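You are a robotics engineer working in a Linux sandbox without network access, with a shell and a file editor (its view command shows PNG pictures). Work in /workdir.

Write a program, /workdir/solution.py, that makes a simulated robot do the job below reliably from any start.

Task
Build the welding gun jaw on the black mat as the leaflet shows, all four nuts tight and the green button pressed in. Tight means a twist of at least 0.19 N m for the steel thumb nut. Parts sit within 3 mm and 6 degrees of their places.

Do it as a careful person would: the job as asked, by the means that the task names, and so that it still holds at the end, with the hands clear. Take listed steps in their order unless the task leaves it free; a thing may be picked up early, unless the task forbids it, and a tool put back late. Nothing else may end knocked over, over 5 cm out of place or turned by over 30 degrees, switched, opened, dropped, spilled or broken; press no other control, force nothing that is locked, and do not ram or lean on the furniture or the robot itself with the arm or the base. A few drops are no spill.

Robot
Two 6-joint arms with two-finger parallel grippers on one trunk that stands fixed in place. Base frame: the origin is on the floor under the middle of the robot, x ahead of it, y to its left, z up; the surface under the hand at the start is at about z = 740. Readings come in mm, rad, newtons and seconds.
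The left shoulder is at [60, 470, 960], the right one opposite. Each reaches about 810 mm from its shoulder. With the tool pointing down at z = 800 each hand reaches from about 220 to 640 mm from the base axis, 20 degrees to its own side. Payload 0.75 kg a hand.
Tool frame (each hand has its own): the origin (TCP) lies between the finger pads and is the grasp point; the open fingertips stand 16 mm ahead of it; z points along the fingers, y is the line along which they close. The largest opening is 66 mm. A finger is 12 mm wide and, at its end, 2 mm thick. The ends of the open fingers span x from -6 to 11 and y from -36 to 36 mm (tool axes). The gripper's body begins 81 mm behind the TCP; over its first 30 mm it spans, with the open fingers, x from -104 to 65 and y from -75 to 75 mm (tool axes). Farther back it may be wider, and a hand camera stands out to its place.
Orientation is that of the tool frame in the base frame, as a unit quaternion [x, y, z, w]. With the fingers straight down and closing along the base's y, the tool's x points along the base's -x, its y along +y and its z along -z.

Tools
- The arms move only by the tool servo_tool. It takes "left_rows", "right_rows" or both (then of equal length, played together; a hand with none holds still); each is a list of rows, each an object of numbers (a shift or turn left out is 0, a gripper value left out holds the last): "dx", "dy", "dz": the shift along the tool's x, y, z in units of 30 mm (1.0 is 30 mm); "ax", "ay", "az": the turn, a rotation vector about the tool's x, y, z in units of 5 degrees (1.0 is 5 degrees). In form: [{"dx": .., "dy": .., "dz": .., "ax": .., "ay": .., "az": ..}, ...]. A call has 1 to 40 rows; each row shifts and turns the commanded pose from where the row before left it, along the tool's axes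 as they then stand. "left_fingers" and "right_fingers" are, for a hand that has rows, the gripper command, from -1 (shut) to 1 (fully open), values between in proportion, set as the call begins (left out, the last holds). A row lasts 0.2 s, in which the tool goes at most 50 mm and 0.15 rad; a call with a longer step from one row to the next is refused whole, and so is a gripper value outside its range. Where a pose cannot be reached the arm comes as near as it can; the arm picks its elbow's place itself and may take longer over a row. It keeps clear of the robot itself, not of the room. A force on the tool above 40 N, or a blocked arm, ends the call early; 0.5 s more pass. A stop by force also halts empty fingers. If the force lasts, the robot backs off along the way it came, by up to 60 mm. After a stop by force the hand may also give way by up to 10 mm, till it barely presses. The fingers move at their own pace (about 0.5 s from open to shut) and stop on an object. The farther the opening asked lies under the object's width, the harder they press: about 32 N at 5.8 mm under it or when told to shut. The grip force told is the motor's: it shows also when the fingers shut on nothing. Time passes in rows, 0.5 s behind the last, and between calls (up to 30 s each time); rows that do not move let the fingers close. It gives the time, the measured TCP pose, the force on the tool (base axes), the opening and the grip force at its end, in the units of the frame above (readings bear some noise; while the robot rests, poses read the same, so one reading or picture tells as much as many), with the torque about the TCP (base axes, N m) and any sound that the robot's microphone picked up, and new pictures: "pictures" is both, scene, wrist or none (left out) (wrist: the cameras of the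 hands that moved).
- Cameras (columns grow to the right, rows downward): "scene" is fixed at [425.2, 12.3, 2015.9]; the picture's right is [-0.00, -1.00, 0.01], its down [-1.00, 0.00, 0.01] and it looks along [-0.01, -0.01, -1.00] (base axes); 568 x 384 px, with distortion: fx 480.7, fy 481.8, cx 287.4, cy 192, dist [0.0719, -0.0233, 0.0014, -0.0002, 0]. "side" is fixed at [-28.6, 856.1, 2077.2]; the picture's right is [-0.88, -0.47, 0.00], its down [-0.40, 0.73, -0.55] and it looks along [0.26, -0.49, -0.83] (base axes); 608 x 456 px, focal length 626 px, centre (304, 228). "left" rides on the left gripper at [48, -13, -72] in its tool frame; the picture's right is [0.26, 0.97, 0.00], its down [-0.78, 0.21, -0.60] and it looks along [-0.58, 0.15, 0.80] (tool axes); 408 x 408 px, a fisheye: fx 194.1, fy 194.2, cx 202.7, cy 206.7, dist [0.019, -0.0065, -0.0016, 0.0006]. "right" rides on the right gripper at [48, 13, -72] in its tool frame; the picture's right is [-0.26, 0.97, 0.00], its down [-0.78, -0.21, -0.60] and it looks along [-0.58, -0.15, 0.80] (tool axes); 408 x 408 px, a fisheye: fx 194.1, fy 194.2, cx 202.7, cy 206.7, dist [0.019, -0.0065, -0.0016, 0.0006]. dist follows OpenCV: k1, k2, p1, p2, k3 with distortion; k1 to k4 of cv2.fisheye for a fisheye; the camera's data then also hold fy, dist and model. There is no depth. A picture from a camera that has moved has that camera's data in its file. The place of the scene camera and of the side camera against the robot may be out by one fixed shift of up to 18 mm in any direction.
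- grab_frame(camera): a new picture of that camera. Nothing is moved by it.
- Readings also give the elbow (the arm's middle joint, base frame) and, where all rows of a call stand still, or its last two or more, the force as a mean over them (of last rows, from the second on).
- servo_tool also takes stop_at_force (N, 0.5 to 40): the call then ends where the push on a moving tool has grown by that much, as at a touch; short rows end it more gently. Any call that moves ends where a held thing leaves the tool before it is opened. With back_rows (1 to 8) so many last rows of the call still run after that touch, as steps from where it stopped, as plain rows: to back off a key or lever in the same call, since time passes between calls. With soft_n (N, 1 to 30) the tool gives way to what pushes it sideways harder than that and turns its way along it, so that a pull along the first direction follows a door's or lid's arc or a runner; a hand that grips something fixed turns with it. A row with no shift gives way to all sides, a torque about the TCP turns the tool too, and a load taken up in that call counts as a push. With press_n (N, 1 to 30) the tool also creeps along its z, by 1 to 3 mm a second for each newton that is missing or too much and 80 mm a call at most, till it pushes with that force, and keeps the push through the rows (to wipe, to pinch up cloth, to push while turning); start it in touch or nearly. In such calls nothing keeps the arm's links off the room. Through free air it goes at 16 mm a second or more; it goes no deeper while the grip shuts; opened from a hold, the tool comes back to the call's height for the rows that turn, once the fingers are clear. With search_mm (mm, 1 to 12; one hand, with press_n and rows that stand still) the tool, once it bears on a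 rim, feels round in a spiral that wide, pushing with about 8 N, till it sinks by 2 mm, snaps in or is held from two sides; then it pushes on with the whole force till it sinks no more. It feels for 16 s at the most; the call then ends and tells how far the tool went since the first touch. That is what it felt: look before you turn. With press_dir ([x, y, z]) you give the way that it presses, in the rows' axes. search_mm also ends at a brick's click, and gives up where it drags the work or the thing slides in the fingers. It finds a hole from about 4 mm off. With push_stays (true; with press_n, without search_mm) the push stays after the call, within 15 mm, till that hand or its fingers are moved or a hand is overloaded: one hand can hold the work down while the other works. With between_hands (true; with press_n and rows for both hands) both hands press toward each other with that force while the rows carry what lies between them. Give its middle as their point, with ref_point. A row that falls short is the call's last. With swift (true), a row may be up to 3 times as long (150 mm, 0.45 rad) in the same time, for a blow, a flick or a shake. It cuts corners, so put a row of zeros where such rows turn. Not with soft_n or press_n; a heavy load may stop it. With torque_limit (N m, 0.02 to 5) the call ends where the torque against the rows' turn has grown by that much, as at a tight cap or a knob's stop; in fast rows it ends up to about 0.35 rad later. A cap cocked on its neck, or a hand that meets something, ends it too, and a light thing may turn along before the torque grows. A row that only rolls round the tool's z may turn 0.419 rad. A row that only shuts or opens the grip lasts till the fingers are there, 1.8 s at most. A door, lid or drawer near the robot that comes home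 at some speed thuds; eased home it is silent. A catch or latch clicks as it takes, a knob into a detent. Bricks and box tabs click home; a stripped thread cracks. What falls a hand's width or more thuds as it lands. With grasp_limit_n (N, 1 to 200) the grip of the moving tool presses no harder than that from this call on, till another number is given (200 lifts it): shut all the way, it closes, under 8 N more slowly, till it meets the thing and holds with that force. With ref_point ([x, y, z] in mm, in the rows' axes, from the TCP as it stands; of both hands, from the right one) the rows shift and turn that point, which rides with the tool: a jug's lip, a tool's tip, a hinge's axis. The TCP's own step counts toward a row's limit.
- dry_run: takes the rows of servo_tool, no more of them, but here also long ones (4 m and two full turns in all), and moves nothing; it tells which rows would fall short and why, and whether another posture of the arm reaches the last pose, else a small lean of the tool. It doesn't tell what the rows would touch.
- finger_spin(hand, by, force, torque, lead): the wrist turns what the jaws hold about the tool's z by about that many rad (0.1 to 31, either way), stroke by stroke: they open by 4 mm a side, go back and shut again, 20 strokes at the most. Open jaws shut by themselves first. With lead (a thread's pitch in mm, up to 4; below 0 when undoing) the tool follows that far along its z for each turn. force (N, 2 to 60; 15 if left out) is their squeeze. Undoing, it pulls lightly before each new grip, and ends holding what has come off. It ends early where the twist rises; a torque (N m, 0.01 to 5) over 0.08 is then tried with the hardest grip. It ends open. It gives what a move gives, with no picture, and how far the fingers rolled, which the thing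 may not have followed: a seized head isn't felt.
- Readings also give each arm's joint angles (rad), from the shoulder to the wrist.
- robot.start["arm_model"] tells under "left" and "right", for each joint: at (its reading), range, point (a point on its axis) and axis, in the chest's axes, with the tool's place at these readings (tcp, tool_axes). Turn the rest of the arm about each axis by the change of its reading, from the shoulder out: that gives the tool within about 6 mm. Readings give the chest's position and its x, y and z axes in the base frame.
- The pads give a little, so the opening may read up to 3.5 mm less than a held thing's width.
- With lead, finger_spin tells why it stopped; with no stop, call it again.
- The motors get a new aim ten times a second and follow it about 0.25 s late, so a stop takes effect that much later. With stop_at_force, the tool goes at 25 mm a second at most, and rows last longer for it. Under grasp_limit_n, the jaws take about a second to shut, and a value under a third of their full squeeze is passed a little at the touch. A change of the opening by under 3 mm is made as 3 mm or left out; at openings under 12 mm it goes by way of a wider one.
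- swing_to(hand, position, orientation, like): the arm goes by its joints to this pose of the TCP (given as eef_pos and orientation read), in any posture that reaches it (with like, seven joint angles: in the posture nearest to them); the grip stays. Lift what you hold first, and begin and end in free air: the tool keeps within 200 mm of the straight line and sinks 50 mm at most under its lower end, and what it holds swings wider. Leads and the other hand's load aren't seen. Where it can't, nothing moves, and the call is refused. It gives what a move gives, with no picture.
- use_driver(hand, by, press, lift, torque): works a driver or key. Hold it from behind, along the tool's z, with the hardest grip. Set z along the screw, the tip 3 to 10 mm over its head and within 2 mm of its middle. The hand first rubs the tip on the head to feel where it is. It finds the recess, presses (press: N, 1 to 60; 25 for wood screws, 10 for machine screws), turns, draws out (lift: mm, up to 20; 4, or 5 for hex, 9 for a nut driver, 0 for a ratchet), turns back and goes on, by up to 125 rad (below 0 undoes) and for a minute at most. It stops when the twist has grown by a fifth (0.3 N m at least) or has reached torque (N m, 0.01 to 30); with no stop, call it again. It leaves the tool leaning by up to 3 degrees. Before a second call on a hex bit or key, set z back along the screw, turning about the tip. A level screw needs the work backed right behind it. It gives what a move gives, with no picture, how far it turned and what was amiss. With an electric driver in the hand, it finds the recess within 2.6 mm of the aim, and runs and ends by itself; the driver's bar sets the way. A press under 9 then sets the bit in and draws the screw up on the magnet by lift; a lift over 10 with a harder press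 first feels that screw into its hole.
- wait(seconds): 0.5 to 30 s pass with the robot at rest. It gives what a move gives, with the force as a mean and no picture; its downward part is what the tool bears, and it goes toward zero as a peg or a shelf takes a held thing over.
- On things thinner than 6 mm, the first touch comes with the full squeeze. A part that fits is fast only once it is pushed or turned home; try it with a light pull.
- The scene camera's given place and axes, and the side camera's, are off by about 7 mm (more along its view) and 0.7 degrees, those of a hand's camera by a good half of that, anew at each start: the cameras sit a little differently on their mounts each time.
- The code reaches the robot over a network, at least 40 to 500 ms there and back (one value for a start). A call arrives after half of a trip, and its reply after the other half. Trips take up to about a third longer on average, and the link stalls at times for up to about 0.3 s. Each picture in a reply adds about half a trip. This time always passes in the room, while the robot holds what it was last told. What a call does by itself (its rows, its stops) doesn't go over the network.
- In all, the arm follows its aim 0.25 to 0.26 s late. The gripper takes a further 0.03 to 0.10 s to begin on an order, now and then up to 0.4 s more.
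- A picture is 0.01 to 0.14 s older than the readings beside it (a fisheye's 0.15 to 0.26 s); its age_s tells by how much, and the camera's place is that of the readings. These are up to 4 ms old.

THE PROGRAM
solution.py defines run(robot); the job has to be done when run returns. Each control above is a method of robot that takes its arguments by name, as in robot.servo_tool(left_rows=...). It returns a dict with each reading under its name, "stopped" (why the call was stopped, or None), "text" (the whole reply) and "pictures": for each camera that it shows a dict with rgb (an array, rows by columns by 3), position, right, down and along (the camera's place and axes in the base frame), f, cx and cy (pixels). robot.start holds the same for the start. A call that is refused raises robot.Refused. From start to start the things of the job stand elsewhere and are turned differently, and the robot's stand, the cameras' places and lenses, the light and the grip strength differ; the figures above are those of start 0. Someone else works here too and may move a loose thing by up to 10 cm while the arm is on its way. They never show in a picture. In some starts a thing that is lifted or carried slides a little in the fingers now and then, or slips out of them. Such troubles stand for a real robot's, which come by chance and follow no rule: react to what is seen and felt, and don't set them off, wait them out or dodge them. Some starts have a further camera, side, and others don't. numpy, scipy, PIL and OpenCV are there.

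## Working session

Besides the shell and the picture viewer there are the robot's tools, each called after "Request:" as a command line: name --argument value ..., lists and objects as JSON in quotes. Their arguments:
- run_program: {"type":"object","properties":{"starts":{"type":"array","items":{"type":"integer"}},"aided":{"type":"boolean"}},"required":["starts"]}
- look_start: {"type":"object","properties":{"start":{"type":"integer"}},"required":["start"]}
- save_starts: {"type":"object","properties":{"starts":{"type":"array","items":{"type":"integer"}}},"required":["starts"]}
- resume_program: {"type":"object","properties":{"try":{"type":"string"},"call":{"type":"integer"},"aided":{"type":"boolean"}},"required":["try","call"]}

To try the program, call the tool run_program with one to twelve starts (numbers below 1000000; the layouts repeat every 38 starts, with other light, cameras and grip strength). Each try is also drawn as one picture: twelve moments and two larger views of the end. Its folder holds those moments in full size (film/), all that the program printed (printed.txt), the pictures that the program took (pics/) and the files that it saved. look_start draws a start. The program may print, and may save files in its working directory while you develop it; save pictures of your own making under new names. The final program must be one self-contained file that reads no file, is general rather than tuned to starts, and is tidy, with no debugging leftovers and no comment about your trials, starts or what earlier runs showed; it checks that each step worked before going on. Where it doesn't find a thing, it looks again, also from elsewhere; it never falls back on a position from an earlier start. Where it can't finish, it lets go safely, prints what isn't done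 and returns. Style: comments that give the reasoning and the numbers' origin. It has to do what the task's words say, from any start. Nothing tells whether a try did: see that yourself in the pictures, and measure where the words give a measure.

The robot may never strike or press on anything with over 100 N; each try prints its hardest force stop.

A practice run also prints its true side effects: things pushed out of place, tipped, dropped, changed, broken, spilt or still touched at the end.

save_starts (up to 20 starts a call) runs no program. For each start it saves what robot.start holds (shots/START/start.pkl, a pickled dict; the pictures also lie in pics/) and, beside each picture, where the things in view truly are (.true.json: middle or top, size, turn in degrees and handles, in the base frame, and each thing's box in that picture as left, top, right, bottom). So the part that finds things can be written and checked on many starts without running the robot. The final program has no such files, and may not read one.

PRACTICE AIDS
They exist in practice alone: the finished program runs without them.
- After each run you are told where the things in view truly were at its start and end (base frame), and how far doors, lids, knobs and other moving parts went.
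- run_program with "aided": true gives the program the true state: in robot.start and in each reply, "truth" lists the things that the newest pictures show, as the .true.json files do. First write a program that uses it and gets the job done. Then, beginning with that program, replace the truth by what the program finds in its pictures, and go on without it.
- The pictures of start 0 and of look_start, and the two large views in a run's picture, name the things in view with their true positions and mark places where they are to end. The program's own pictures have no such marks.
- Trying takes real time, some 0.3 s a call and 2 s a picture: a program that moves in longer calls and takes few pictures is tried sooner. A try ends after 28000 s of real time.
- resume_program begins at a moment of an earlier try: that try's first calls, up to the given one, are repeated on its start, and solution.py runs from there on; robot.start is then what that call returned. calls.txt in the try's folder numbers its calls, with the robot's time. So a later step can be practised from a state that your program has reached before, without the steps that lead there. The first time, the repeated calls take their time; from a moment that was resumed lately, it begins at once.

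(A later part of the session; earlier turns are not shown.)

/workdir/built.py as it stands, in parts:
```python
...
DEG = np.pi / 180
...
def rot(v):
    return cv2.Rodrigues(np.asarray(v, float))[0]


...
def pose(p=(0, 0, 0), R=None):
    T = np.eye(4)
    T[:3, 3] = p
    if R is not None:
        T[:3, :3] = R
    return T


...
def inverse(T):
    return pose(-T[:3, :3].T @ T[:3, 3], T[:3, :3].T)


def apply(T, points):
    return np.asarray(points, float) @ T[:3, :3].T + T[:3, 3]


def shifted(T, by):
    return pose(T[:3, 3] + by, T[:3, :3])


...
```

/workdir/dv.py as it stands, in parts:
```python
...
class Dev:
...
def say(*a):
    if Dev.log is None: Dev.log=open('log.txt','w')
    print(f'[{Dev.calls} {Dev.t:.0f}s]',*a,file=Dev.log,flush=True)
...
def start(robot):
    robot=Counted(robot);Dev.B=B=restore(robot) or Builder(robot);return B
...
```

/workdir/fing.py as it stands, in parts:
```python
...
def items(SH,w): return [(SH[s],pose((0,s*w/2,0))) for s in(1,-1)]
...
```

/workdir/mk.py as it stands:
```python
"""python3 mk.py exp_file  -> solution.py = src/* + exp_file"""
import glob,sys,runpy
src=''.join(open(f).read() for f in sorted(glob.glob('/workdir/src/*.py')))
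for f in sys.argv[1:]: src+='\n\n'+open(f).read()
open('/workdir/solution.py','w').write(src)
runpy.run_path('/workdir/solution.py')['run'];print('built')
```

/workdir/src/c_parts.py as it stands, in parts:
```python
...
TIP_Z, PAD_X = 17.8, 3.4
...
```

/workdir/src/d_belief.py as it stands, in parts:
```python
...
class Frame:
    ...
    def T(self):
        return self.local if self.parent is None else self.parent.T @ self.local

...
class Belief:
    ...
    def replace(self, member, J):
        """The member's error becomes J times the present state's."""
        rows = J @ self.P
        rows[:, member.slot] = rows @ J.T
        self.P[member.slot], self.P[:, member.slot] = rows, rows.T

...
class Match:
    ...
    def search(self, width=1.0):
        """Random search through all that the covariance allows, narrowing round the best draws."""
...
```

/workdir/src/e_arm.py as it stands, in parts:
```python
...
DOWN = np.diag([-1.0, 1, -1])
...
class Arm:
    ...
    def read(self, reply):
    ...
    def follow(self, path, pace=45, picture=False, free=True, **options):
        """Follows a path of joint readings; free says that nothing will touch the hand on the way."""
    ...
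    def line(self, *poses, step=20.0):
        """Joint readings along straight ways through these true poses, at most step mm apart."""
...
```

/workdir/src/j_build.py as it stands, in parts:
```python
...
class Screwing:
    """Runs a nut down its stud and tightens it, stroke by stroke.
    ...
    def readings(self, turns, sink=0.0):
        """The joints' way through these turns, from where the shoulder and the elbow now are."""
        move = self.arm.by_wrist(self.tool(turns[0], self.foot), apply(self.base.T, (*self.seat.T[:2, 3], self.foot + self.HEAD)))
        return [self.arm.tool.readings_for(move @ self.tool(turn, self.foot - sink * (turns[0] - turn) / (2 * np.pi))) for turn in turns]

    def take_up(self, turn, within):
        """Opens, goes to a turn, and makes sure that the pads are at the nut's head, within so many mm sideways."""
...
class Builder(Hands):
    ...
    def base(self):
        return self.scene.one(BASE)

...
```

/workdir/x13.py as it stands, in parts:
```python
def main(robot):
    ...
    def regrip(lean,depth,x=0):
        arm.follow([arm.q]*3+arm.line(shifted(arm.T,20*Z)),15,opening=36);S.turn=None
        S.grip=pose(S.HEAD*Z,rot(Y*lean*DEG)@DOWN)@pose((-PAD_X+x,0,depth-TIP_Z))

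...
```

```bash
cd /workdir; grep -n "FINGERS\|TIP_Z\|PAD_X\|^NUT\|BROWN_WASHER =" src/c_parts.py; sed -n '/^PAD_X\|^TIP_Z/,+22p' src/c_parts.py; grep -h "made\|TIGHT\|TRUE {" runs/047_start10/log.txt | cut -c1-200 | sed -n 1,60p
```

```text
95:BROWN_WASHER = turned("brown washer", 2, [(0, 5, 24)], 9, "brown")
99:NUT = turned("thumb nut", 4, [(0, 4.6, 17), (4.6, 15.4, 24.2)], 9, "steel")
108:TIP_Z, PAD_X = 17.8, 3.4
109:FINGERS = {side: Shape(prism(rectangle(-22.1, 19.8, side * 5.6, side * 26.8, -40), rectangle(-1.5, 8.3, 0, side * 1.9, TIP_Z), "black", 2.5),
TIP_Z, PAD_X = 17.8, 3.4
FINGERS = {side: Shape(prism(rectangle(-22.1, 19.8, side * 5.6, side * 26.8, -40), rectangle(-1.5, 8.3, 0, side * 1.9, TIP_Z), "black", 2.5),
                       rod((16.7, side * 6, -48.5), (16.7, side * 25.7, -48.5), 10.7, "black"),
                       box(-29, 21, side * 5.6, side * 26, -75, -40, "black", 8)) for side in (1, -1)}
BODY = Shape(box(-23, 23, -47, 47, -81, -64, "black", 9), box(-23, 23, -75, 75, -111, -81, "black", 9),
             box(-25, 25, -25, 25, -215, -111, "black", 12), box(-108, -23, -24, 24, -138, -78, "black", 12))
LENS_BOX = Shape(box(-12, 12, -12, 12, -24, -1, "black", 6))
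# The robot's own platform and its arms' feet in the base frame, as far out as dry_run keeps the hands from them.
PLATFORM = Shape(box(-300, 168, -610, 610, 770, 834, "black", 60), *(box(-50, 168, y - 175, y + 175, 834, 850, "black", 60) for y in (-470, 470)))

# How each paint looks beside the bench's wood: log(red / green), log(blue / green) and log brightness,
# less the wood's. Given are a face that looks up, a wall in the shade, and the scatter about them.
PAINTS = dict(
    wood=((0, 0, 0.08), (0.03, -0.04, -0.45), (0.04, 0.06, 0.15)),
    black=((-0.18, 0.29, -0.75), (0, 0.05, -1.9), (0.08, 0.14, 0.22)),
    blue=((-0.45, 0.6, -0.2), (-0.65, 0.72, -1.5), (0.13, 0.1, 0.25)),
    brass=((0, -0.42, 0), (0.18, -0.85, -0.9), (0.1, 0.17, 0.3)),
    brown=((0.15, 0.13, -0.38), (0.2, 0.03, -1.1), (0.07, 0.08, 0.2)),
    copper=((0.29, -0.16, -0.1), (0.37, -0.24, -0.7), (0.09, 0.11, 0.3)),
    green=((-0.97, -0.29, -0.5), (-0.66, -0.46, -1.3), (0.25, 0.18, 0.3)),
    grey=((-0.22, 0.32, 0.08), (-0.12, 0.23, -0.9), (0.04, 0.06, 0.15)),
    steel=((-0.21, 0.3, 0.42), (-0.03, 0.08, -0.55), (0.06, 0.09, 0.25)),
    white=((-0.2, 0.28, 0.4), (-0.1, 0.19, -0.35), (0.05, 0.07, 0.2)),
[468 1749s]     TRUE {'top': (-97, 0, [781.0, 821.0])}
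[469 1752s]     TRUE {'top': (-97, 0, [781.0, 821.0])}
[471 1766s]    made 322 M[-0.02] F[ 2.3 -4.4  1.9] w24.0
[473 1778s]     TRUE {'top': (-97, 0, [781.0, 821.0])}
[476 1791s]    made 322 M[0.01] F[-3.1  3.7  3. ] w23.5
[478 1803s]     TRUE {'top': (-97, 0, [781.0, 821.0])}
[482 1818s]    made 322 M[0.0] F[ 1.4 -2.2  3.9] w23.5
[484 1830s]     TRUE {'top': (-97, 0, [781.0, 821.0])}
[487 1844s]    made 322 M[-0.01] F[ 1.7 -1.4  4.9] w23.8
[489 1856s]     TRUE {'top': (-97, 0, [781.0, 821.0])}
[492 1869s]    made 322 M[0.02] F[ 0.5 -2.5  5.2] w24.0
[494 1881s]     TRUE {'top': (-97, 0, [781.0, 821.0])}
[504 1902s]    made 322 M[0.04, 0.03, 0.03, -0.01, -0.01, -0.01, 0.0, 0.03, 0.02] F[-3.8  4.4 -2.3] w23.5
[506 1914s]     TRUE {'top': (-97, 0, [781.0, 821.0])}
[515 1934s]    made 322 M[0.01, 0.05, -0.03, 0.0, -0.01, 0.07, -0.05, 0.1, 0.03] F[-2.3  1.5  1.3] w23.8
[517 1947s]     TRUE {'top': (-97, 0, [781.0, 822.0])}
[519 1952s]    made 38 M[0.15] F[ 0.4 -0.1  8.5] w23.7
[520 1957s]     TRUE {'top': (-97, 0, [781.0, 822.0])}
[527 1967s]    made 45 M[0.09, 0.18, 0.1, 0.04, 0.03, 0.2] F[0.3 0.1 9.2] w23.7
[528 1970s]     TRUE {'top': (-97, 0, [781.0, 822.0])}
[535 1981s]    made 45 M[0.04, 0.12, 0.07, -0.03, 0.01, 0.22] F[ 1.  -1.6  4.1] w23.7
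[536 1984s]     TRUE {'top': (-97, 0, [781.0, 822.0])}
[540 1990s]    made 23 M[0.06, 0.22, 0.07] F[-6.7  6.4 -0.5] w23.8
[541 1994s]   TIGHT 0.22 foot 0.7
[556 2048s]     TRUE {'top': (-97, 0, [781.0, 822.0])}
[557 2050s]     TRUE {'top': (-97, 0, [781.0, 822.0])}
[559 2063s]    made 322 M[-0.01] F[-1.7  2.1  5. ] w23.5
[561 2074s]     TRUE {'top': (-97, 0, [781.0, 822.0])}
[564 2088s]    made 322 M[0.01] F[-0.1  0.6  5.9] w23.5
[566 2100s]     TRUE {'top': (-97, 0, [781.0, 822.0])}
[569 2113s]    made 322 M[0.0] F[ 2.8 -6.   8.7] w23.5
[571 2125s]     TRUE {'top': (-97, 0, [781.0, 822.0])}
[574 2139s]    made 322 M[0.02] F[-6.1  8.   0.4] w23.7
[576 2150s]     TRUE {'top': (-97, 0, [781.0, 822.0])}
[579 2164s]    made 322 M[0.02] F[-2.1  3.3  5.2] w23.4
[581 2175s]     TRUE {'top': (-97, 0, [781.0, 822.0])}
[593 2198s]    made 322 M[-0.02, 0.01, 0.0, -0.01, 0.04, 0.06, -0.01, -0.01, -0.01] F[-7.1 10.6  0. ] w23.5
[595 2210s]     TRUE {'top': (-97, 0, [781.0, 822.0])}
[605 2232s]    made 300 M[-0.03, 0.01, -0.02, 0.0, 0.0, -0.04, 0.09, 0.14] F[ 5.3 -6.3 -0.4] w23.8
[606 2238s]     TRUE {'top': (-97, 0, [781.0, 822.0])}
[610 2244s]    made 15 M[0.2, 0.12] F[  7.8 -10.6  -0.6] w24.0
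[611 2247s]     TRUE {'top': (-97, 0, [781.0, 822.0])}
[619 2259s]    made 45 M[0.16, 0.0, -0.04, 0.02, 0.19, 0.13] F[ 7.6 -9.7 -0.8] w24.0
[620 2262s]     TRUE {'top': (-97, 0, [781.0, 822.0])}
[623 2267s]    made 15 M[0.21, 0.07] F[-4.2  7.7  1.2] w24.0
[624 2269s]     TRUE {'top': (-97, 0, [781.0, 822.0])}
[626 2274s]    made 15 M[0.2, 0.1] F[ 1.9 -3.4 -5.8] w23.8
[627 2276s]     TRUE {'top': (-97, 0, [781.0, 822.0])}
[633 2285s]    made 45 M[0.19, 0.11, 0.01, -0.04, 0.14, 0.16] F[ 5.9 -8.8 -0.2] w23.8
[634 2288s]     TRUE {'top': (-97, 0, [781.0, 822.0])}
[642 2300s]    made 45 M[0.17, 0.14, 0.07, 0.0, 0.13, 0.03] F[ -8.4  11.9 -10. ] w23.8
[643 2303s]     TRUE {'top': (-97, 0, [781.0, 822.0])}
[649 2312s]    made 45 M[0.16, 0.14, 0.1, -0.02, 0.08, 0.13] F[-1.2  4.4 -7.1] w23.8
[650 2315s]     TRUE {'top': (-97, 0, [781.0, 822.0])}
[658 2328s]    made 45 M[0.12, 0.16, 0.08, -0.01, 0.08, 0.16] F[-0.6  1.4 -6.7] w23.8
[659 2331s]     TRUE {'top': (-97, 0, [781.0, 822.0])}
[668 2345s]    made 45 M[0.06, 0.16, 0.11, 0.02, 0.12, 0.15] F[-6.7 12.3 -0.4] w23.7
[669 2348s]     TRUE {'top': (-97, 0, [781.0, 822.0])}
[678 2363s]    made 45 M[0.04, 0.15, 0.1, -0.01, 0.03, 0.13] F[-3.8  7.9 -0.7] w23.7
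[679 2366s]   TIGHT 0.15 foot 0.5
```

```bash
cd /workdir; sed -n 60,107p src/c_parts.py | cut -c1-230; python3 - <<'E'
import glob,re,collections
import numpy as np
D=collections.defaultdict(list)
for f in sorted(glob.glob('runs/04[0-7]_*/log.txt')):
    seat=None
    for l in open(f):
        m=re.search(r'SEAT \d+ (.*?) wall',l)
        if m: seat=m.group(1)
        m=re.search(r'hold w([\d.]+) mid \[(.*?)\]',l)
        if m: D[seat].append((float(m.group(1)),*map(float,m.group(2).split())))
for k,v in D.items():
    v=np.array(v);print(k,len(v))
    for w in np.unique(np.round(v[:,0])):
        s=v[np.round(v[:,0])==w]
        if len(s)>1: print('   w',np.round(s[:,0].mean(),1),'n',len(s),'z',np.round(np.percentile(s[:,3],[0,50,100]),1),'x',np.round(np.percentile(s[:,1],[0,50,100]),1))
E
```

```text
    """A grip on a part that is not turned: a point between the pads and the width there.

    The pads close along the part's y, turned by yaw and roll (degrees). A grip that costs 1 or more
    is off the centre of mass, and only good for shifting the part.
    """
    return pose(point, rot(Z * yaw * DEG) @ rot(X * roll * DEG)), width, cost


BASE = Kind("base plate", [slab(PLATE, 0, 8, "blue")] + [post(*xy, 8, LONG if name in "AB" else SHORT, 7.4, "steel") for name, xy in STUDS.items()])
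MAT = Kind("mat", [box(-175, 175, -90, 90, 0, 1.8, "black", 9)])
TRAY = Kind("tray", [box(-110, 110, -115, 115, 0, 17.6, "grey", 7), hole(-25, -38.4, 0, 17.6, 6.7, False),
                     hole(45, -38.4, 0, 17.6, 12.7, False)] + [post(x, y, 17.6, 23.3, 6.2, "grey", (False, True)) for x, y in TRAY_PEGS]
            + [box(x - 6, x + 6, y - half, y + half, 17.6, 25.8, "grey") for x, y, half in TRAY_STANDS])
RACK = Kind("rack", [box(x - 6, x + 6, -48, 48, 0, 12, "grey") for x in (-30, 30)] + [box(-24, 24, -3, 3, 0, 6, "grey")])
LEAFLET = Kind("leaflet", [sheet_on_stand(420, 297, 30 * DEG)])
STRIP = Kind("brown strip", [box(-65, 65, -14.9, 14.9, 0, 6, "brown"), hole(-47.5, 0, 0, 6, 14.2), hole(47.5, 0, 0, 6, 14.2)],
             2, grips=[pinch((x, 0, 3), 30, abs(x) / 150 + (abs(x) > 20)) for x in (0, -12, 12, -57, 57)], two_faced=True)
STRAIGHT = Kind("straight arm", [box(-17.4, 135, -14.9, 14.9, 0, 17.6, "steel"), hole(0, 0, 0, 17.6, 13.8), hole(95, 0, 0, 17.6, 13.8)]
                + copper([(135, 0), (252, 0), (261, 4), (264, 13)], (264, 27)),
                grips=[pinch((106, 0, 9), 30), pinch((80, 0, 9), 30, 1), pinch((126, 0, 9), 30, 1)], mass=0.42)
HOOKED = Kind("hooked arm", [slab([(-71, -16), (31, -16), (35, -12), (35, 12), (31, 16), (-71, 16), (-75, 12), (-75, -12)], 0, 17.6, "steel"),
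                             hole(0, 0, 0, 17.6, 18.6), box(-11, 11, 15, 60, 0, 5.8, "steel"), hole(0, 50, 0, 5.8, 6.3)]
              + copper([(35, 0), (52, 2), (80, 28), (96, 35), (114, 37), (130, 31), (140, 20), (141, 8)], (141, -7)),
              grips=[pinch((23, 0, 9), 32), pinch((0, 31, 3), 22, 1, yaw=90)], mass=0.4)
HOOKED_ENDS = [pinch((105, 36, 9), 15.6), pinch((-52, 0, 9), 32, 0.3)]  # the grips that turn it on its bush; the farther out, the finer
CYLINDER = Kind("air cylinder", [box(16, 26, -13.5, 13.5, 0, 27.4, "black", 3), box(26, 77, -12.3, 12.3, 1.4, 26, "steel", 3),
                                 box(77, 87.5, -13.5, 13.5, 0, 27.4, "black", 3), post(0, 0, 0, 11.5, 21.8, "black"), hole(0, 0, 0, 11.5, 9.6),
                                 post(125, 0, 12, 20, 17, "steel"), hole(125, 0, 12, 20, 8), rod((87.5, 0, 15), (117, 0, 15), 2.9, "steel", (False, False))],
                # It may lie on any of its four sides. Held by the round rod, it can be rolled from one to the next.
                grips=[pinch((x, 0, 13.7), 25, abs(x - 52) / 100, roll=roll) for x in (52, 44, 60) for roll in (0, 90, 180, 270)]
                + [pinch((99, 0, 15), 5.8, 1.2, roll=roll) for roll in (45, 135, 225, 315)] + [pinch((0, 0, 6), 21.8, 1.2, yaw) for yaw in (-30, 30)],
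                rests=[rot(X * a * np.pi / 2) for a in (0, 1, -1, 2)], mass=0.12)
TOP = Kind("handle plate", [slab(PLATE, 0, 7.7, "blue"), box(31.4, 86.6, 39, 57.2, 7.7, 38.5, "black"), hole(*BUTTON_HOLE, 0, 7.7, 12.2)]
           + [hole(x, y, 0, 7.7, 8.6) for x, y in STUDS.values()], grips=[pinch((59, 48, 23), 19), pinch((59, 48, 23), 55.5, 0.4, yaw=90)], mass=0.4)
WHITE_WASHER = turned("white washer", 2, [(0, 6, 48)], 18.4, "white")
BROWN_WASHER = turned("brown washer", 2, [(0, 5, 24)], 9, "brown")
BUSH = turned("brass bush", 1, [(0, 29.5, 17.5)], 8.6, "brass")
SLEEVE = turned("white sleeve", 2, [(0, 29.7, 12.7)], 8, "white")
SPACER = turned("black spacer", 1, [(0, 17.6, 17.5)], 9, "black")
NUT = turned("thumb nut", 4, [(0, 4.6, 17), (4.6, 15.4, 24.2)], 9, "steel")
PIN = turned("link pin", 1, [(0, 14, 5.6), (14, 22.6, 13.6)], None, "steel")
BUTTON = turned("green button", 1, [(0, 6.8, 11.3), (6.8, 17, 19.6)], None, "green")
SMALL = (BUSH, SLEEVE, SPACER, NUT, PIN, BUTTON, WHITE_WASHER, BROWN_WASHER)
LARGE = (STRIP, STRAIGHT, HOOKED, CYLINDER, TOP)
MOVABLE = SMALL + LARGE

# The gripper in the tool frame, measured from its own camera and from the other hand's. The
# fingers (y from half the opening) taper to a tip 10 mm wide whose middle is at x = 3.4.
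None 97
   w 11.2 n 6 z [14.6 15.8 21.7] x [-6.   2.5  3.4]
   w 11.9 n 7 z [14.9 15.6 21.5] x [2.1 3.9 6.5]
   w 12.6 n 5 z [16.  20.1 22.2] x [1.8 4.1 6.6]
   w 16.7 n 11 z [ 8.6 13.3 23.4] x [-0.4  4.5  8.5]
   w 19.7 n 6 z [10.9 12.4 13.9] x [-0.4  2.   6.2]
   w 22.0 n 8 z [12.5 13.7 16.2] x [ 3.   5.3 14. ]
   w 23.2 n 7 z [ 9.9 13.9 15.1] x [1.8 2.6 5.6]
   w 23.7 n 4 z [10.1 12.3 13.7] x [2.4 2.9 4.1]
   w 25.6 n 6 z [ 9.9 13.7 14.3] x [-2.5  7.2 19.7]
   w 28.9 n 12 z [12.9 15.4 19.7] x [ 2.   3.6 16.9]
   w 29.7 n 6 z [13.5 15.  20.5] x [-17.5 -16.1  25.5]
   w 31.8 n 6 z [ 8.7 14.1 18.3] x [-10.9  16.1  18. ]
   w 45.5 n 3 z [11.8 13.8 16.3] x [3.7 4.2 5. ]
   w 46.7 n 7 z [10.7 12.7 16.4] x [2.7 3.6 4.1]
brass bush 60
   w 16.5 n 2 z [14.5 17.3 20.2] x [0.1 1.7 3.3]
   w 16.7 n 58 z [ 9.9 15.5 21.8] x [-2.9  4.7 12.5]
white sleeve 63
   w 11.2 n 26 z [10.5 15.1 22.9] x [-3.2  3.7 10.3]
   w 11.8 n 37 z [13.8 15.7 21.8] x [ 1.1  4.2 14.1]
white washer 116
   w 45.3 n 34 z [ 9.3 15.5 19.1] x [1.  3.4 6.2]
   w 45.8 n 19 z [10.4 13.9 18.1] x [1.8 3.  4.7]
   w 46.8 n 62 z [ 8.2 16.4 19. ] x [-1.5  3.3  5. ]
brown strip 84
   w 18.5 n 2 z [19.9 20.  20.1] x [ 7.2  9.4 11.5]
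   w 23.3 n 4 z [11.2 11.6 12.9] x [3.4 3.9 5.3]
   w 28.9 n 78 z [12.7 15.5 22.8] x [-9.4  3.5 16.7]
straight arm 31
   w 23.4 n 2 z [10.7 11.8 12.9] x [2.9 4.1 5.4]
   w 23.6 n 2 z [10.6 11.3 12.1] x [3.5 3.7 4. ]
   w 29.7 n 27 z [ 4.6 14.2 24. ] x [-18.8 -14.7  26.1]
hooked arm 50
   w 21.7 n 4 z [12.2 12.9 14.6] x [12.1 13.  14. ]
   w 23.3 n 6 z [12.5 13.2 13.9] x [-6.7  3.6  5.7]
   w 23.7 n 5 z [10.2 13.8 16.5] x [1.1 3.9 4.2]
   w 31.7 n 34 z [ 7.5 14.2 21.3] x [-12.2  15.6  17.6]
air cylinder 43
   w 25.4 n 15 z [ 7.4 10.9 13.8] x [-7.3 -4.9 19.9]
   w 25.6 n 26 z [ 5.7 10.4 15.7] x [-14.6  11.8  14.2]
black spacer 25
   w 16.5 n 6 z [ 8.5 11.  16.5] x [1.3 2.4 3.9]
   w 16.7 n 18 z [ 9.8 11.7 16.9] x [0.4 3.5 5.5]
link pin 31
   w 12.4 n 10 z [15.2 22.5 25. ] x [-0.5  4.  12.6]
   w 12.7 n 21 z [15.2 20.9 23.2] x [-3.8  4.8 10.4]
handle plate 41
   w 19.7 n 38 z [10.3 12.8 16.2] x [-1.1  1.8  7.6]
   w 57.8 n 3 z [16.6 17.7 19.6] x [-0.4  4.7  9.7]
brown washer 43
   w 22.3 n 34 z [11.  13.3 16.3] x [1.4 3.3 4.7]
   w 22.8 n 9 z [12.  13.6 18.5] x [1.5 3.4 6.2]
thumb nut 93
   w 23.3 n 33 z [ 8.2 11.2 16.5] x [-1.4  3.1  7.4]
   w 23.7 n 60 z [ 9.7 11.6 19.7] x [0.  3.6 9.4]
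green button 20
   w 18.4 n 17 z [11.1 15.3 19.4] x [1.2 5.4 8.2]
   w 18.6 n 3 z [13.7 16.  16.9] x [4.1 4.4 6.2]
```

```bash
cd /workdir; cat > x14.py <<'E'
def main(robot):
    B=start(robot);Dev.limit=9e9;Dev.B=None
    Q=open('/workdir/queue.txt').read().split('\n');open('/workdir/queue.txt','w').write('\n'.join(Q[1:]))
    seat=B.seats[15];S=Screwing(B,seat);arm=S.arm;tq=lambda r:r[arm.side+'_wrist_torque'][2]
    mid=S.turns[len(S.turns)//2];plain=S.grip
    def off(): return (inverse(arm.T)@B.base.T@np.r_[seat.T[:2,3],S.foot+10,1])[:3]-(PAD_X,0,TIP_Z)
    def stroke(x,n=8,step=7.5,depth=7):
        S.grip=pose(S.HEAD*Z,rot(Y*-1*DEG)@DOWN)@pose((-PAD_X+x,0,depth-TIP_Z))
        S.take_up(mid,1.5);turns=mid-np.arange(n+1)*step*DEG;path=S.readings(turns);o=off()
        arm.follow(path[:1]*4,free=False,opening=0);out=[(tq(arm.reply),arm.width,off()[0],(arm.force@arm.T[:3,:3])[0])]
        for q in path[1:]:
            r=arm.follow([q],free=False,opening=0);out.append((tq(r),arm.width,off()[0],(arm.force@arm.T[:3,:3])[0]))
            if arm.width<18: break
        S.turn=turns[len(out)-1];out=np.array(out)
        say('ST',x,'off',o.round(1),'\n   M',out[:,0].round(2),'\n   w',out[:,1].round(1),'\n   x',out[:,2].round(1),'\n   F',out[:,3].round(0))
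    say('VARIANT',Q[0]);exec(Q[0])
    arm.follow([arm.q]*3+arm.line(shifted(arm.T,30*Z)),15,opening=36)
E
printf 'for x in (6,6,6): stroke(x)\nfor x in (-6,-6,-6): stroke(x)\nfor x in (9,9,9): stroke(x)\n' > queue.txt; python3 mk.py dv.py x14.py
```

```text
built
```

Request:
resume_program --try "047_start10" --call 541

```text
start 10: the program ran to its end; ended at 2046 s after 32 calls; force stops 0; side effects: none; picture: runs/052_start10/film.png
truly, at the start (base frame, mm): brown insulating strip middle [239.0, -368.0, 755.0], turned -89.0 degrees; white insulating sleeve middle [245.0, 130.0, 755.0], turned -31.0 degrees; white thrust washer middle [530.0, 337.0, 769.0], turned -90.0 degrees; brown insulating washer middle [530.0, 187.0, 768.0], turned -90.0 degrees; brown insulating strip middle [297.0, -367.0, 755.0], turned -89.0 degrees; white insulating sleeve middle [299.0, 302.0, 761.0], turned -109.0 degrees; white thrust washer middle [530.0, 262.0, 769.0], turned -90.0 degrees; brown insulating washer middle [475.0, 187.0, 768.0], turned -90.0 degrees; straight copper arm middle [317.0, -96.0, 749.0], turned -95.0 degrees; brass pivot bush middle [507.0, 140.0, 755.0], turned -38.0 degrees; hooked copper arm middle [280.0, 257.0, 749.0], turned -90.0 degrees; small air cylinder middle [373.0, -398.0, 754.0], turned -83.0 degrees; steel link pin middle [284.0, 420.0, 751.0], turned 101.0 degrees; black spacer middle [594.0, 166.0, 749.0], turned 43.0 degrees; blue handle plate middle [549.0, -383.0, 760.0], turned 83.0 degrees; green trigger button middle [589.0, 318.0, 749.0], turned 168.0 degrees
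truly, at the end (base frame, mm): brown insulating washer middle [378.0, -29.0, 792.0], turned -128.0 degrees; brown insulating washer middle [391.0, 64.0, 791.0], turned -130.0 degrees; straight copper arm middle [381.0, -62.0, 766.0], turned -98.0 degrees; hooked copper arm middle [441.0, -101.0, 766.0], turned -98.0 degrees; small air cylinder middle [482.0, -5.0, 765.0], turned -99.0 degrees; steel link pin middle [473.0, -67.0, 769.0], turned 139.0 degrees; blue handle plate middle [433.0, -3.0, 801.0], turned -98.0 degrees; green trigger button middle [589.0, 318.0, 749.0], turned 168.0 degrees; steel thumb nut middle [499.0, 406.0, 748.0], turned -136.0 degrees; steel thumb nut middle [398.0, 451.0, 748.0], turned -14.0 degrees; steel thumb nut middle [392.0, 65.0, 802.0], turned 121.0 degrees; steel thumb nut middle [346.0, 357.0, 766.0], turned -5.0 degrees; blue stud plate middle [433.0, -3.0, 775.0], turned -98.0 degrees; grey parts board middle [455.0, 262.0, 754.0], turned -90.0 degrees; leaflet middle [749.0, -64.0, 873.0], turned -88.0 degrees; grey strip rest middle [267.0, -367.0, 746.0], turned -89.0 degrees
```

```bash
cd /workdir; grep -v "o[0-9]* l\|foot\|TRUE" runs/052_start10/log.txt | cut -c1-200
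```

```text
[541 0s] restored /workdir/runs/047_start10/ck_541_1993.8.pkl 0.02800000000000001
[541 0s]   stroke left lean 1 arc 322 cpu0.3
[541 0s] VARIANT for x in (6,6,6): stroke(x)
[551 2010s] ST 6 off [-6.9 -0.8 -7.4] 
   M [-0.06  0.12  0.22  0.19  0.02  0.15 -0.03] 
   w [23.4 23.  22.9 22.4 21.1 20.3  0. ] 
   x [ -6.5  -7.   -8.3  -9.9 -11.  -12.4 -15.5] 
   F [ 5. 10.  8. 15. 15. 15.  4.]
[563 2028s] ST 6 off [-6.1  0.3 -7.5] 
   M [ 0.03  0.12  0.18  0.17  0.03  0.09 -0.11 -0.05] 
   w [23.7 23.2 22.7 22.4 21.3 20.3 19.4 15.2] 
   x [ -5.9  -7.   -8.7  -9.8 -10.9 -12.2 -13.9 -17. ] 
   F [ 8.  3.  8. 14. 16. 17. 16. 16.]
[572 2043s] ST 6 off [-6.6 -1.  -6.5] 
   M [-0.01  0.11  0.19  0.13  0.02  0.06  0.07  0.01] 
   w [23.5 22.7 22.6 22.4 21.4 20.3 19.5 15.5] 
   x [ -6.6  -8.3  -9.   -9.2 -10.5 -12.  -13.5 -17.2] 
   F [-6.  3. 14. 12. 16. 13. 14. 14.]
```

```bash
cd /workdir; python3 - <<'E'
s=open('x14.py').read()
s=s.replace("def stroke(x,n=8,step=7.5,depth=7):","def stroke(x,n=8,step=7.5,depth=7,lean=-1,first=0):")
s=s.replace("rot(Y*-1*DEG)","rot(Y*lean*DEG)").replace("S.take_up(mid,1.5);turns=mid-np","S.take_up(mid+first*DEG,1.5);turns=mid+first*DEG-np")
s=s.replace("off()[0],(arm.force@arm.T[:3,:3])[0])","off()[0],(arm.force@arm.T[:3,:3])[0],off()[2],arm.force[2])")
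s=s.replace("out[:,3].round(0))","out[:,3].round(0),'\\n   z',out[:,4].round(1),'\\n   Fz',out[:,5].round(0))")
open('x14.py','w').write(s)
E
printf 'for x in (0,0,0): stroke(x,16,7.5,11,25,60)\n' > queue.txt; python3 mk.py dv.py x14.py
```

```text
built
```

Request:
resume_program --try "047_start10" --call 541

```text
start 10: the program ran to its end; ended at 2105 s after 66 calls; force stops 0; side effects: none; picture: runs/053_start10/film.png
truly, at the start (base frame, mm): brown insulating strip middle [239.0, -368.0, 755.0], turned -89.0 degrees; white insulating sleeve middle [245.0, 130.0, 755.0], turned -31.0 degrees; white thrust washer middle [530.0, 337.0, 769.0], turned -90.0 degrees; brown insulating washer middle [530.0, 187.0, 768.0], turned -90.0 degrees; brown insulating strip middle [297.0, -367.0, 755.0], turned -89.0 degrees; white insulating sleeve middle [299.0, 302.0, 761.0], turned -109.0 degrees; white thrust washer middle [530.0, 262.0, 769.0], turned -90.0 degrees; brown insulating washer middle [475.0, 187.0, 768.0], turned -90.0 degrees; straight copper arm middle [317.0, -96.0, 749.0], turned -95.0 degrees; brass pivot bush middle [507.0, 140.0, 755.0], turned -38.0 degrees; hooked copper arm middle [280.0, 257.0, 749.0], turned -90.0 degrees; small air cylinder middle [373.0, -398.0, 754.0], turned -83.0 degrees; steel link pin middle [284.0, 420.0, 751.0], turned 101.0 degrees; black spacer middle [594.0, 166.0, 749.0], turned 43.0 degrees; blue handle plate middle [549.0, -383.0, 760.0], turned 83.0 degrees; green trigger button middle [589.0, 318.0, 749.0], turned 168.0 degrees
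truly, at the end (base frame, mm): brown insulating washer middle [372.0, -20.0, 791.0], turned -127.0 degrees; brown insulating washer middle [383.0, 73.0, 791.0], turned -133.0 degrees; straight copper arm middle [377.0, -53.0, 766.0], turned -96.0 degrees; hooked copper arm middle [437.0, -91.0, 766.0], turned -96.0 degrees; small air cylinder middle [476.0, 7.0, 765.0], turned -97.0 degrees; steel link pin middle [468.0, -55.0, 769.0], turned 140.0 degrees; blue handle plate middle [427.0, 7.0, 801.0], turned -97.0 degrees; green trigger button middle [589.0, 318.0, 749.0], turned 168.0 degrees; steel thumb nut middle [499.0, 406.0, 748.0], turned -136.0 degrees; steel thumb nut middle [398.0, 451.0, 748.0], turned -14.0 degrees; steel thumb nut middle [383.0, 74.0, 802.0], turned 16.0 degrees; steel thumb nut middle [346.0, 357.0, 766.0], turned -5.0 degrees; blue stud plate middle [427.0, 7.0, 775.0], turned -96.0 degrees; grey parts board middle [455.0, 262.0, 754.0], turned -90.0 degrees; grey strip rest middle [267.0, -367.0, 746.0], turned -89.0 degrees; leaflet middle [749.0, -64.0, 873.0], turned -88.0 degrees
```

```bash
cd /workdir; grep -v "o[0-9]* l\|TRUE" runs/053_start10/log.txt | cut -c1-200
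```

```text
[541 0s] restored /workdir/runs/047_start10/ck_541_1993.8.pkl 0.02800000000000001
[541 0s]   stroke left lean 1 arc 322 cpu0.3
[541 0s] VARIANT for x in (0,0,0): stroke(x,16,7.5,11,25,60)
[545 2004s]    foot 1.1 miss [ 1.  -0.  -0.2] base [386.7  72. ] -96.8
[562 2026s] ST 0 off [  1.    0.2 -10.8] 
   M [0.05 0.17 0.04 0.15 0.19 0.2  0.19 0.14 0.15 0.01 0.24 0.26 0.18 0.18 0.05 0.16 0.3 ] 
   w [24.  24.  23.7 23.5 23.5 23.7 23.8 24.2 24.2 23.8 23.7 23.7 24.  24.  23.7 23.4 23.5] 
   x [ 1.1  2.2  1.8  2.6  2.5  2.8  1.9  1.2  1.2  0.3 -0.5 -0.1 -0.1 -1.5 -2.8 -3.2 -4.8] 
   F [  5.   6.   7.   6.   7.  -6.   7.  -3.  -2.   7. -16. -15. -15. -12. -11.  -8.  -5.] 
   z [-10.7  -9.6 -10.   -9.9 -10.3 -10.5 -10.3 -11.2 -11.2 -12.3 -12.1 -11.6 -10.6 -11.1 -11.7 -11.7 -12.1] 
   Fz [-0. -0.  0.  5. -0.  6.  1.  5.  4. -1. -4. -2. -2. -1. -2. -4. -1.]
[566 2038s]    foot 0.9 miss [-3.2  0.6 -2.8] base [386.6  72.3] -97.0
[583 2061s] ST 0 off [ -1.6  -0.7 -14.8] 
   M [-0.12  0.22  0.22  0.27  0.24  0.23  0.22  0.2   0.22  0.34  0.23  0.27  0.31  0.16  0.16  0.27  0.33] 
   w [23.  22.7 22.4 21.8 21.8 21.8 21.8 21.8 22.1 22.1 22.1 22.1 22.1 22.2 22.6 22.6 22.6] 
   x [-1.  -3.3 -3.7 -4.6 -5.5 -5.7 -5.5 -5.1 -4.5 -4.5 -4.4 -4.4 -4.3 -4.5 -3.5 -3.5 -4.1] 
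   F [ 5. 10. 14. 19. 22. 23. 23. 14. 30. -3. -3. -5. -3. -2. -3. -3. -3.] 
   z [-15.3 -15.7 -16.6 -16.9 -16.6 -17.8 -18.1 -17.4 -17.6 -17.  -17.5 -17.4 -17.7 -16.8 -16.  -16.5 -16.5] 
   Fz [17.  9. 10. 12. 11. 10. 10. 15. 12.  4.  0.  3.  3.  3.  2.  2.  0.]
[589 2080s]    foot 0.7 miss [-1.7  0.6 -3.1] base [384.6  72.1] -96.8
[606 2103s] ST 0 off [ -0.2  -0.9 -14.5] 
   M [0.06 0.2  0.18 0.11 0.24 0.3  0.16 0.1  0.04 0.22 0.17 0.11 0.12 0.22 0.25 0.17 0.13] 
   w [23.7 23.8 23.8 23.7 23.5 23.5 23.8 23.8 23.5 23.5 23.8 23.8 23.7 23.5 23.8 23.8 23.7] 
   x [-0.4  1.3  2.7  4.3  4.7  4.9  3.9  3.6  2.1  2.3  2.2  1.2  2.   2.8  3.6  3.9  3.8] 
   F [ -2.   9.   8.   6.   4.  -4.  -3. -12.   0. -10.  -7. -12. -11. -13. -10.  -7.  -6.] 
   z [-13.7 -12.6 -12.9 -12.6 -12.5 -12.8 -12.  -13.6 -13.1 -13.5 -14.  -14.5 -14.  -13.7 -13.1 -12.6 -12.8] 
   Fz [ 0.  7.  6.  5.  4. 10.  6. 11.  7. 10. -7. -2. -0. -2.  0. -0.  0.]
```

```bash
cd /workdir; for s in 3 13 19 21 25 32 37; do echo == $s $(grep -o "grip_force: [0-9.]*" runs/047_start$s/calls.txt 2>/dev/null | sort -t: -k2 -n | tail -1); grep -h "made\|TIGHT" runs/047_start$s/log.txt | sed 's/ F\[.*//; s/^\[[0-9]* [0-9]*s\] *//' | awk '/TIGHT/{print a; print b; print c; print d; print e; print; a=b=c=d=e=""; next}{a=b;b=c;c=d;d=e;e=$0}' | grep -v "^$" | head -22| cut -c1-110; done; head -c 600 runs/047_start3/calls.txt
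```

```text
== 3
made 322 M[-0.03, -0.04, 0.02, -0.02, 0.04, 0.02, -0.02, 0.02, -0.02]
made 322 M[0.07, 0.01, 0.02, 0.02, 0.05, 0.0, 0.01, -0.01, -0.03]
made 262 M[-0.01, 0.01, -0.03, -0.01, -0.02, 0.05, 0.19]
made 23 M[0.2, 0.23, 0.18]
made 23 M[0.1, 0.25, 0.18]
TIGHT 0.25 foot 0.9
made 322 M[0.01]
made 322 M[-0.02, 0.05, 0.02, -0.02, -0.03, -0.03, 0.02, -0.03, 0.0]
made 300 M[0.03, 0.02, 0.02, 0.03, -0.03, 0.0, 0.02, 0.27]
made 15 M[0.27, 0.21]
made 23 M[0.25, 0.23, 0.09]
TIGHT 0.27 foot 0.6
made 135 M[0.03, -0.01, 0.05, -0.07]
made 135 M[0.02, 0.01, 0.03, -0.03]
made 135 M[0.0, -0.01, -0.02, 0.02]
made 38 M[0.19]
made 15 M[0.07, 0.31]
TIGHT 0.31 foot 0.8
made 322 M[0.03]
made 322 M[0.04, 0.01, 0.0, -0.03, -0.02, 0.03, 0.01, 0.01, 0.01]
made 262 M[-0.04, -0.03, -0.01, -0.04, 0.01, 0.1, 0.27]
made 22 M[0.24, 0.21, 0.19]
== 13
made 322 M[0.01]
made 322 M[-0.01, -0.01, 0.01, -0.01, -0.04, -0.02, -0.02, 0.05, 0.02]
made 277 M[0.03, 0.03, -0.05, 0.0, -0.03, -0.03, 0.07, -0.09]
made 38 M[0.19]
made 22 M[0.06, 0.11, 0.31]
TIGHT 0.31 foot 0.8
made 322 M[0.04]
made 322 M[0.01, -0.02, -0.03, 0.0, -0.04, 0.01, -0.03, -0.03, -0.03]
made 322 M[0.05, 0.0, -0.02, -0.02, -0.03, -0.04, 0.0, 0.06, 0.1]
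made 37 M[0.3]
made 22 M[0.02, 0.23, 0.32]
TIGHT 0.32 foot 0.8
made 135 M[0.03, 0.01, -0.01, -0.01]
made 68 M[0.05, -0.13]
made 38 M[0.34]
made 15 M[0.22, 0.13]
made 15 M[0.22, 0.16]
TIGHT 0.22 foot 1.1
made 322 M[0.05]
made 322 M[0.01, -0.01, -0.04, -0.01, -0.02, 0.05, 0.0, 0.02, -0.01]
made 262 M[-0.01, -0.01, 0.0, 0.03, 0.06, 0.1, 0.3]
made 15 M[0.21, 0.15]
== 19
made 322 M[0.02]
made 322 M[0.0, 0.05, -0.03, -0.03, 0.01, 0.02, 0.01, 0.01, 0.03]
made 322 M[0.02, 0.0, 0.01, -0.05, -0.03, -0.03, -0.03, 0.04, 0.07]
made 262 M[0.06, -0.01, -0.02, 0.0, -0.01, 0.03, 0.18]
made 15 M[0.11, 0.3]
TIGHT 0.30 foot 0.4
made 322 M[0.01]
made 322 M[0.01]
made 322 M[0.03, 0.03, -0.06, 0.01, 0.0, -0.01, 0.02, 0.01, 0.03]
made 300 M[0.01, 0.01, 0.01, 0.02, 0.05, -0.01, -0.01, 0.16]
made 15 M[0.18, 0.36]
TIGHT 0.36 foot 0.7
made 105 M[0.01, 0.04, 0.02]
made 105 M[0.0, 0.0, -0.01]
made 105 M[0.0, 0.01, 0.0]
made 75 M[0.01, 0.15]
made 30 M[0.11, 0.04, 0.22, 0.34]
TIGHT 0.34 foot 1.5
made 322 M[-0.02]
made 322 M[0.0, 0.02, 0.02, 0.01, 0.02, -0.03, 0.01, 0.0, -0.01]
made 225 M[0.01, -0.06, -0.01, 0.01, 0.1, 0.17]
made 30 M[0.21, 0.2, 0.25, 0.14]
== 21
made 322 M[0.03]
made 322 M[-0.01, 0.01, 0.03, 0.01, -0.04, -0.02, -0.02, -0.01, 0.03]
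made 322 M[0.02, 0.0, -0.05, 0.0, 0.01, 0.01, 0.04, 0.04, 0.04]
made 300 M[0.03, 0.01, 0.01, -0.01, 0.0, 0.05, 0.07, 0.23]
made 23 M[0.14, 0.28, 0.37]
TIGHT 0.37 foot 0.5
made 322 M[-0.01]
made 322 M[0.0]
made 322 M[0.04, 0.02, -0.02, -0.04, -0.04, 0.0, 0.0, 0.07, -0.01]
made 300 M[0.0, -0.01, 0.02, 0.01, 0.0, -0.02, 0.06, 0.16]
made 45 M[0.13, 0.1, 0.16, 0.19, 0.2, 0.29]
TIGHT 0.29 foot 0.7
made 82 M[0.01, -0.01, 0.0]
made 82 M[0.03, 0.02, 0.05]
made 82 M[0.01, 0.05, 0.1]
made 37 M[0.18]
made 15 M[0.14, 0.38]
TIGHT 0.38 foot 0.9
made 322 M[0.01]
made 322 M[0.01, -0.02, 0.01, -0.05, 0.0, 0.0, 0.01, -0.02, 0.07]
made 188 M[0.01, 0.01, 0.07, 0.1, 0.2]
made 45 M[0.12, 0.18, 0.23, 0.26, 0.23, 0.27]
== 25
made 322 M[-0.01]
made 322 M[-0.01, 0.07, -0.02, -0.03, 0.0, 0.0, -0.02, 0.03, 0.01]
made 322 M[0.03, 0.02, 0.02, -0.04, -0.07, -0.05, 0.0, -0.04, 0.03]
made 262 M[0.03, 0.0, -0.01, -0.05, 0.0, 0.03, 0.23]
made 30 M[0.19, 0.08, 0.13, 0.3]
TIGHT 0.30 foot 0.5
made 300 M[0.06, 0.07, 0.03, -0.01, -0.06, 0.0, 0.03, -0.16]
made 37 M[0.04]
made 37 M[0.25]
made 30 M[0.06, 0.21, 0.23, 0.1]
made 23 M[0.05, 0.2, 0.29]
TIGHT 0.29 foot 0.8
made 165 M[0.02, -0.01, 0.02, 0.08, 0.01]
made 38 M[0.24]
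made 15 M[0.28, 0.2]
made 0 M[-0.14]
made 15 M[0.09, 0.3]
TIGHT 0.30 foot 0.7
made 322 M[0.04]
made 322 M[0.03, 0.02, -0.02, -0.01, -0.01, 0.0, 0.03, 0.02, 0.03]
made 225 M[0.02, -0.01, -0.01, 0.04, 0.03, 0.24]
made 45 M[0.13, 0.01, 0.19, 0.24, 0.26, 0.28]
== 32
made 322 M[0.01]
made 322 M[-0.01, 0.03, -0.03, -0.01, 0.03, 0.02, -0.01, 0.02, 0.04]
made 322 M[-0.01, 0.0, -0.01, -0.04, -0.01, 0.03, -0.01, 0.01, -0.01]
made 262 M[0.03, -0.02, 0.0, -0.01, -0.04, 0.07, 0.22]
made 30 M[0.17, 0.06, 0.12, 0.3]
TIGHT 0.30 foot 0.5
made 322 M[0.01]
made 322 M[0.01, 0.0, -0.01, -0.01, -0.02, 0.04, 0.0, 0.01, -0.01]
made 300 M[0.02, -0.02, 0.01, -0.02, 0.01, -0.04, 0.06, 0.14]
made 30 M[0.17, 0.22, 0.2, 0.14]
made 30 M[0.03, 0.22, 0.22, 0.17]
TIGHT 0.22 foot 0.7
made 105 M[-0.01, 0.03, 0.02]
made 75 M[-0.03, 0.2]
made 38 M[0.02, 0.16, 0.23, 0.22, 0.11]
made 38 M[0.12, 0.07, 0.12, 0.27, 0.21]
made 30 M[0.15, 0.02, 0.04, 0.3]
TIGHT 0.30 foot 1.3
made 322 M[-0.02]
made 322 M[0.01]
made 188 M[0.03, 0.03, 0.03, 0.06, 0.11]
made 45 M[0.07, 0.17, 0.18, 0.17, 0.23, 0.18]
== 37
made 322 M[0.03, -0.03, -0.01, -0.04, 0.0, 0.01, 0.0, 0.0, 0.05]
made 322 M[-0.01, -0.03, 0.02, 0.0, -0.03, 0.02, -0.03, 0.02, 0.01]
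made 262 M[-0.03, 0.04, -0.01, -0.03, -0.01, -0.01, 0.19]
made 23 M[0.26, 0.25, 0.12]
made 23 M[0.28, 0.27, 0.17]
TIGHT 0.28 foot 1.2
made 322 M[0.0]
made 322 M[0.01, 0.0, 0.01, -0.04, -0.05, -0.05, -0.02, 0.01, 0.02]
made 262 M[0.07, -0.05, 0.03, 0.02, -0.01, 0.09, 0.13]
made 30 M[0.24, 0.22, 0.26, 0.13]
made 23 M[0.07, 0.12, 0.29]
TIGHT 0.29 foot 1.2
made 128 M[0.0, 0.04, -0.04, -0.02]
made 128 M[0.03, 0.01, 0.02, -0.03]
made 128 M[0.01, 0.02, 0.0, 0.02]
made 128 M[0.05, -0.01, 0.08, 0.24]
made 38 M[0.13, 0.01, 0.22, 0.26, 0.33]
TIGHT 0.33 foot 1.4
made 322 M[0.04, -0.01, -0.02, -0.01, 0.03, -0.02, -0.01, 0.01, -0.03]
made 225 M[0.05, -0.04, 0.0, 0.07, 0.07, 0.25]
made 22 M[0.2, 0.15, 0.07]
made 30 M[0.24, 0.24, 0.27, 0.16]
1 2.3 s swing_to
2 4.8 s swing_to
3 7.0 s servo_tool
4 10.2 s servo_tool
5 13.7 s servo_tool
6 17.2 s servo_tool
7 20.3 s servo_tool
8 22.6 s servo_tool
9 25.7 s servo_tool
10 28.4 s servo_tool
11 31.7 s servo_tool
12 35.2 s servo_tool
13 41.2 s servo_tool
14 43.7 s servo_tool
15 47.6 s servo_tool
16 50.1 s servo_tool
17 54.0 s servo_tool
18 56.8 s swing_to
19 59.5 s servo_tool
20 63.0 s servo_tool
21 66.5 s servo_tool
22 68.8 s servo_tool
23 71.5 s servo_tool
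24 74.8 s servo_tool
25 79.8 s servo_tool
26 82.3 s servo_tool
27 86.2 s servo_tool
28 88.8 s swing_to
29 122.8 s servo_tool
30 130.0 s
```

```bash
cd /workdir; grep -n "^PLATE\|^STUDS" -A1 src/c_parts.py | cut -c1-220; python3 - <<'E'
s=open('x14.py').read()
s=s.replace("    say('VARIANT'","""    def quick(x,depth,lean,first=45,arc=90):
        S.grip=pose(S.HEAD*Z,rot(Y*lean*DEG)@DOWN)@pose((-PAD_X+x,0,depth-TIP_Z))
        S.take_up(mid+first*DEG,1.5);turns=mid+first*DEG-np.arange(0,arc+1,7.5)*DEG;path=S.readings(turns);out=[]
        low=lambda:min(apply(inverse(B.base.T)@arm.T,(a,b,TIP_Z))[2] for a in(-1.5,8.3) for b in(-12,12))-S.foot
        for part in (path[:1]*4+path[1:5],path[5:9],path[9:]):
            r=arm.follow(part,free=False,opening=0);out.append((tq(r),arm.width,*off(),low(),*arm.force))
        S.turn=turns[-1];say('Q',x,depth,lean,'\\n',np.array(out).round(2))
    say('VARIANT'""")
open('x14.py','w').write(s)
E
printf 'for k in range(3): quick(3,10,40)\nfor k in range(3): quick(2,8.5,25)\n' > queue.txt; python3 mk.py dv.py x14.py
```

```text
8:STUDS = dict(A=(0.0, 0.0), B=(95.0, 0.0), P=(120.0, 50.0), C=(-5.0, 100.0))
9-LEVER_HOLE, BUTTON_HOLE = (120.0, 100.0), (50.0, 95.0)
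--
11:PLATE = [(-25, -16.6), (130, -16.6), (147.8, 1.2), (147.8, 66.6), (95.3, 119), (-10, 119), (-25, 104)]
12-TRAY_PEGS = [(-85 + 50 * k, 12) for k in range(3)] + [(-86, -38.5)] + [(-80 + 53 * k, -90) for k in range(4)]
built
```

Request:
resume_program --try "047_start10" --call 541

```text
start 10: the program ran to its end; ended at 2055 s after 23 calls; force stops 0; side effects: none; picture: runs/054_start10/film.png
truly, at the start (base frame, mm): brown insulating strip middle [239.0, -368.0, 755.0], turned -89.0 degrees; white insulating sleeve middle [245.0, 130.0, 755.0], turned -31.0 degrees; white thrust washer middle [530.0, 337.0, 769.0], turned -90.0 degrees; brown insulating washer middle [530.0, 187.0, 768.0], turned -90.0 degrees; brown insulating strip middle [297.0, -367.0, 755.0], turned -89.0 degrees; white insulating sleeve middle [299.0, 302.0, 761.0], turned -109.0 degrees; white thrust washer middle [530.0, 262.0, 769.0], turned -90.0 degrees; brown insulating washer middle [475.0, 187.0, 768.0], turned -90.0 degrees; straight copper arm middle [317.0, -96.0, 749.0], turned -95.0 degrees; brass pivot bush middle [507.0, 140.0, 755.0], turned -38.0 degrees; hooked copper arm middle [280.0, 257.0, 749.0], turned -90.0 degrees; small air cylinder middle [373.0, -398.0, 754.0], turned -83.0 degrees; steel link pin middle [284.0, 420.0, 751.0], turned 101.0 degrees; black spacer middle [594.0, 166.0, 749.0], turned 43.0 degrees; blue handle plate middle [549.0, -383.0, 760.0], turned 83.0 degrees; green trigger button middle [589.0, 318.0, 749.0], turned 168.0 degrees
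truly, at the end (base frame, mm): brown insulating washer middle [391.0, -22.0, 792.0], turned -148.0 degrees; white thrust washer middle [423.0, -67.0, 754.0], turned 167.0 degrees; brown insulating washer middle [435.0, 61.0, 791.0], turned -149.0 degrees; straight copper arm middle [383.0, -54.0, 766.0], turned -118.0 degrees; hooked copper arm middle [424.0, -111.0, 766.0], turned -119.0 degrees; small air cylinder middle [497.0, -35.0, 765.0], turned -119.0 degrees; steel link pin middle [467.0, -91.0, 769.0], turned 118.0 degrees; blue handle plate middle [452.0, -16.0, 801.0], turned -118.0 degrees; green trigger button middle [589.0, 318.0, 749.0], turned 168.0 degrees; steel thumb nut middle [499.0, 406.0, 748.0], turned -136.0 degrees; steel thumb nut middle [398.0, 451.0, 748.0], turned -14.0 degrees; steel thumb nut middle [435.0, 62.0, 802.0], turned 91.0 degrees; steel thumb nut middle [346.0, 357.0, 766.0], turned -5.0 degrees; blue stud plate middle [451.0, -17.0, 775.0], turned -118.0 degrees; grey parts board middle [455.0, 262.0, 754.0], turned -90.0 degrees; leaflet middle [749.0, -64.0, 873.0], turned -88.0 degrees
        ~~~~~~~~~~~~~~~~~~^^^^^^^^^^^^^^^^^^^^
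  File "solution.py", line 2756, in watch
    raise Trouble("the base plate is not where it was")
<run_path>.Trouble: the base plate is not where it was
```

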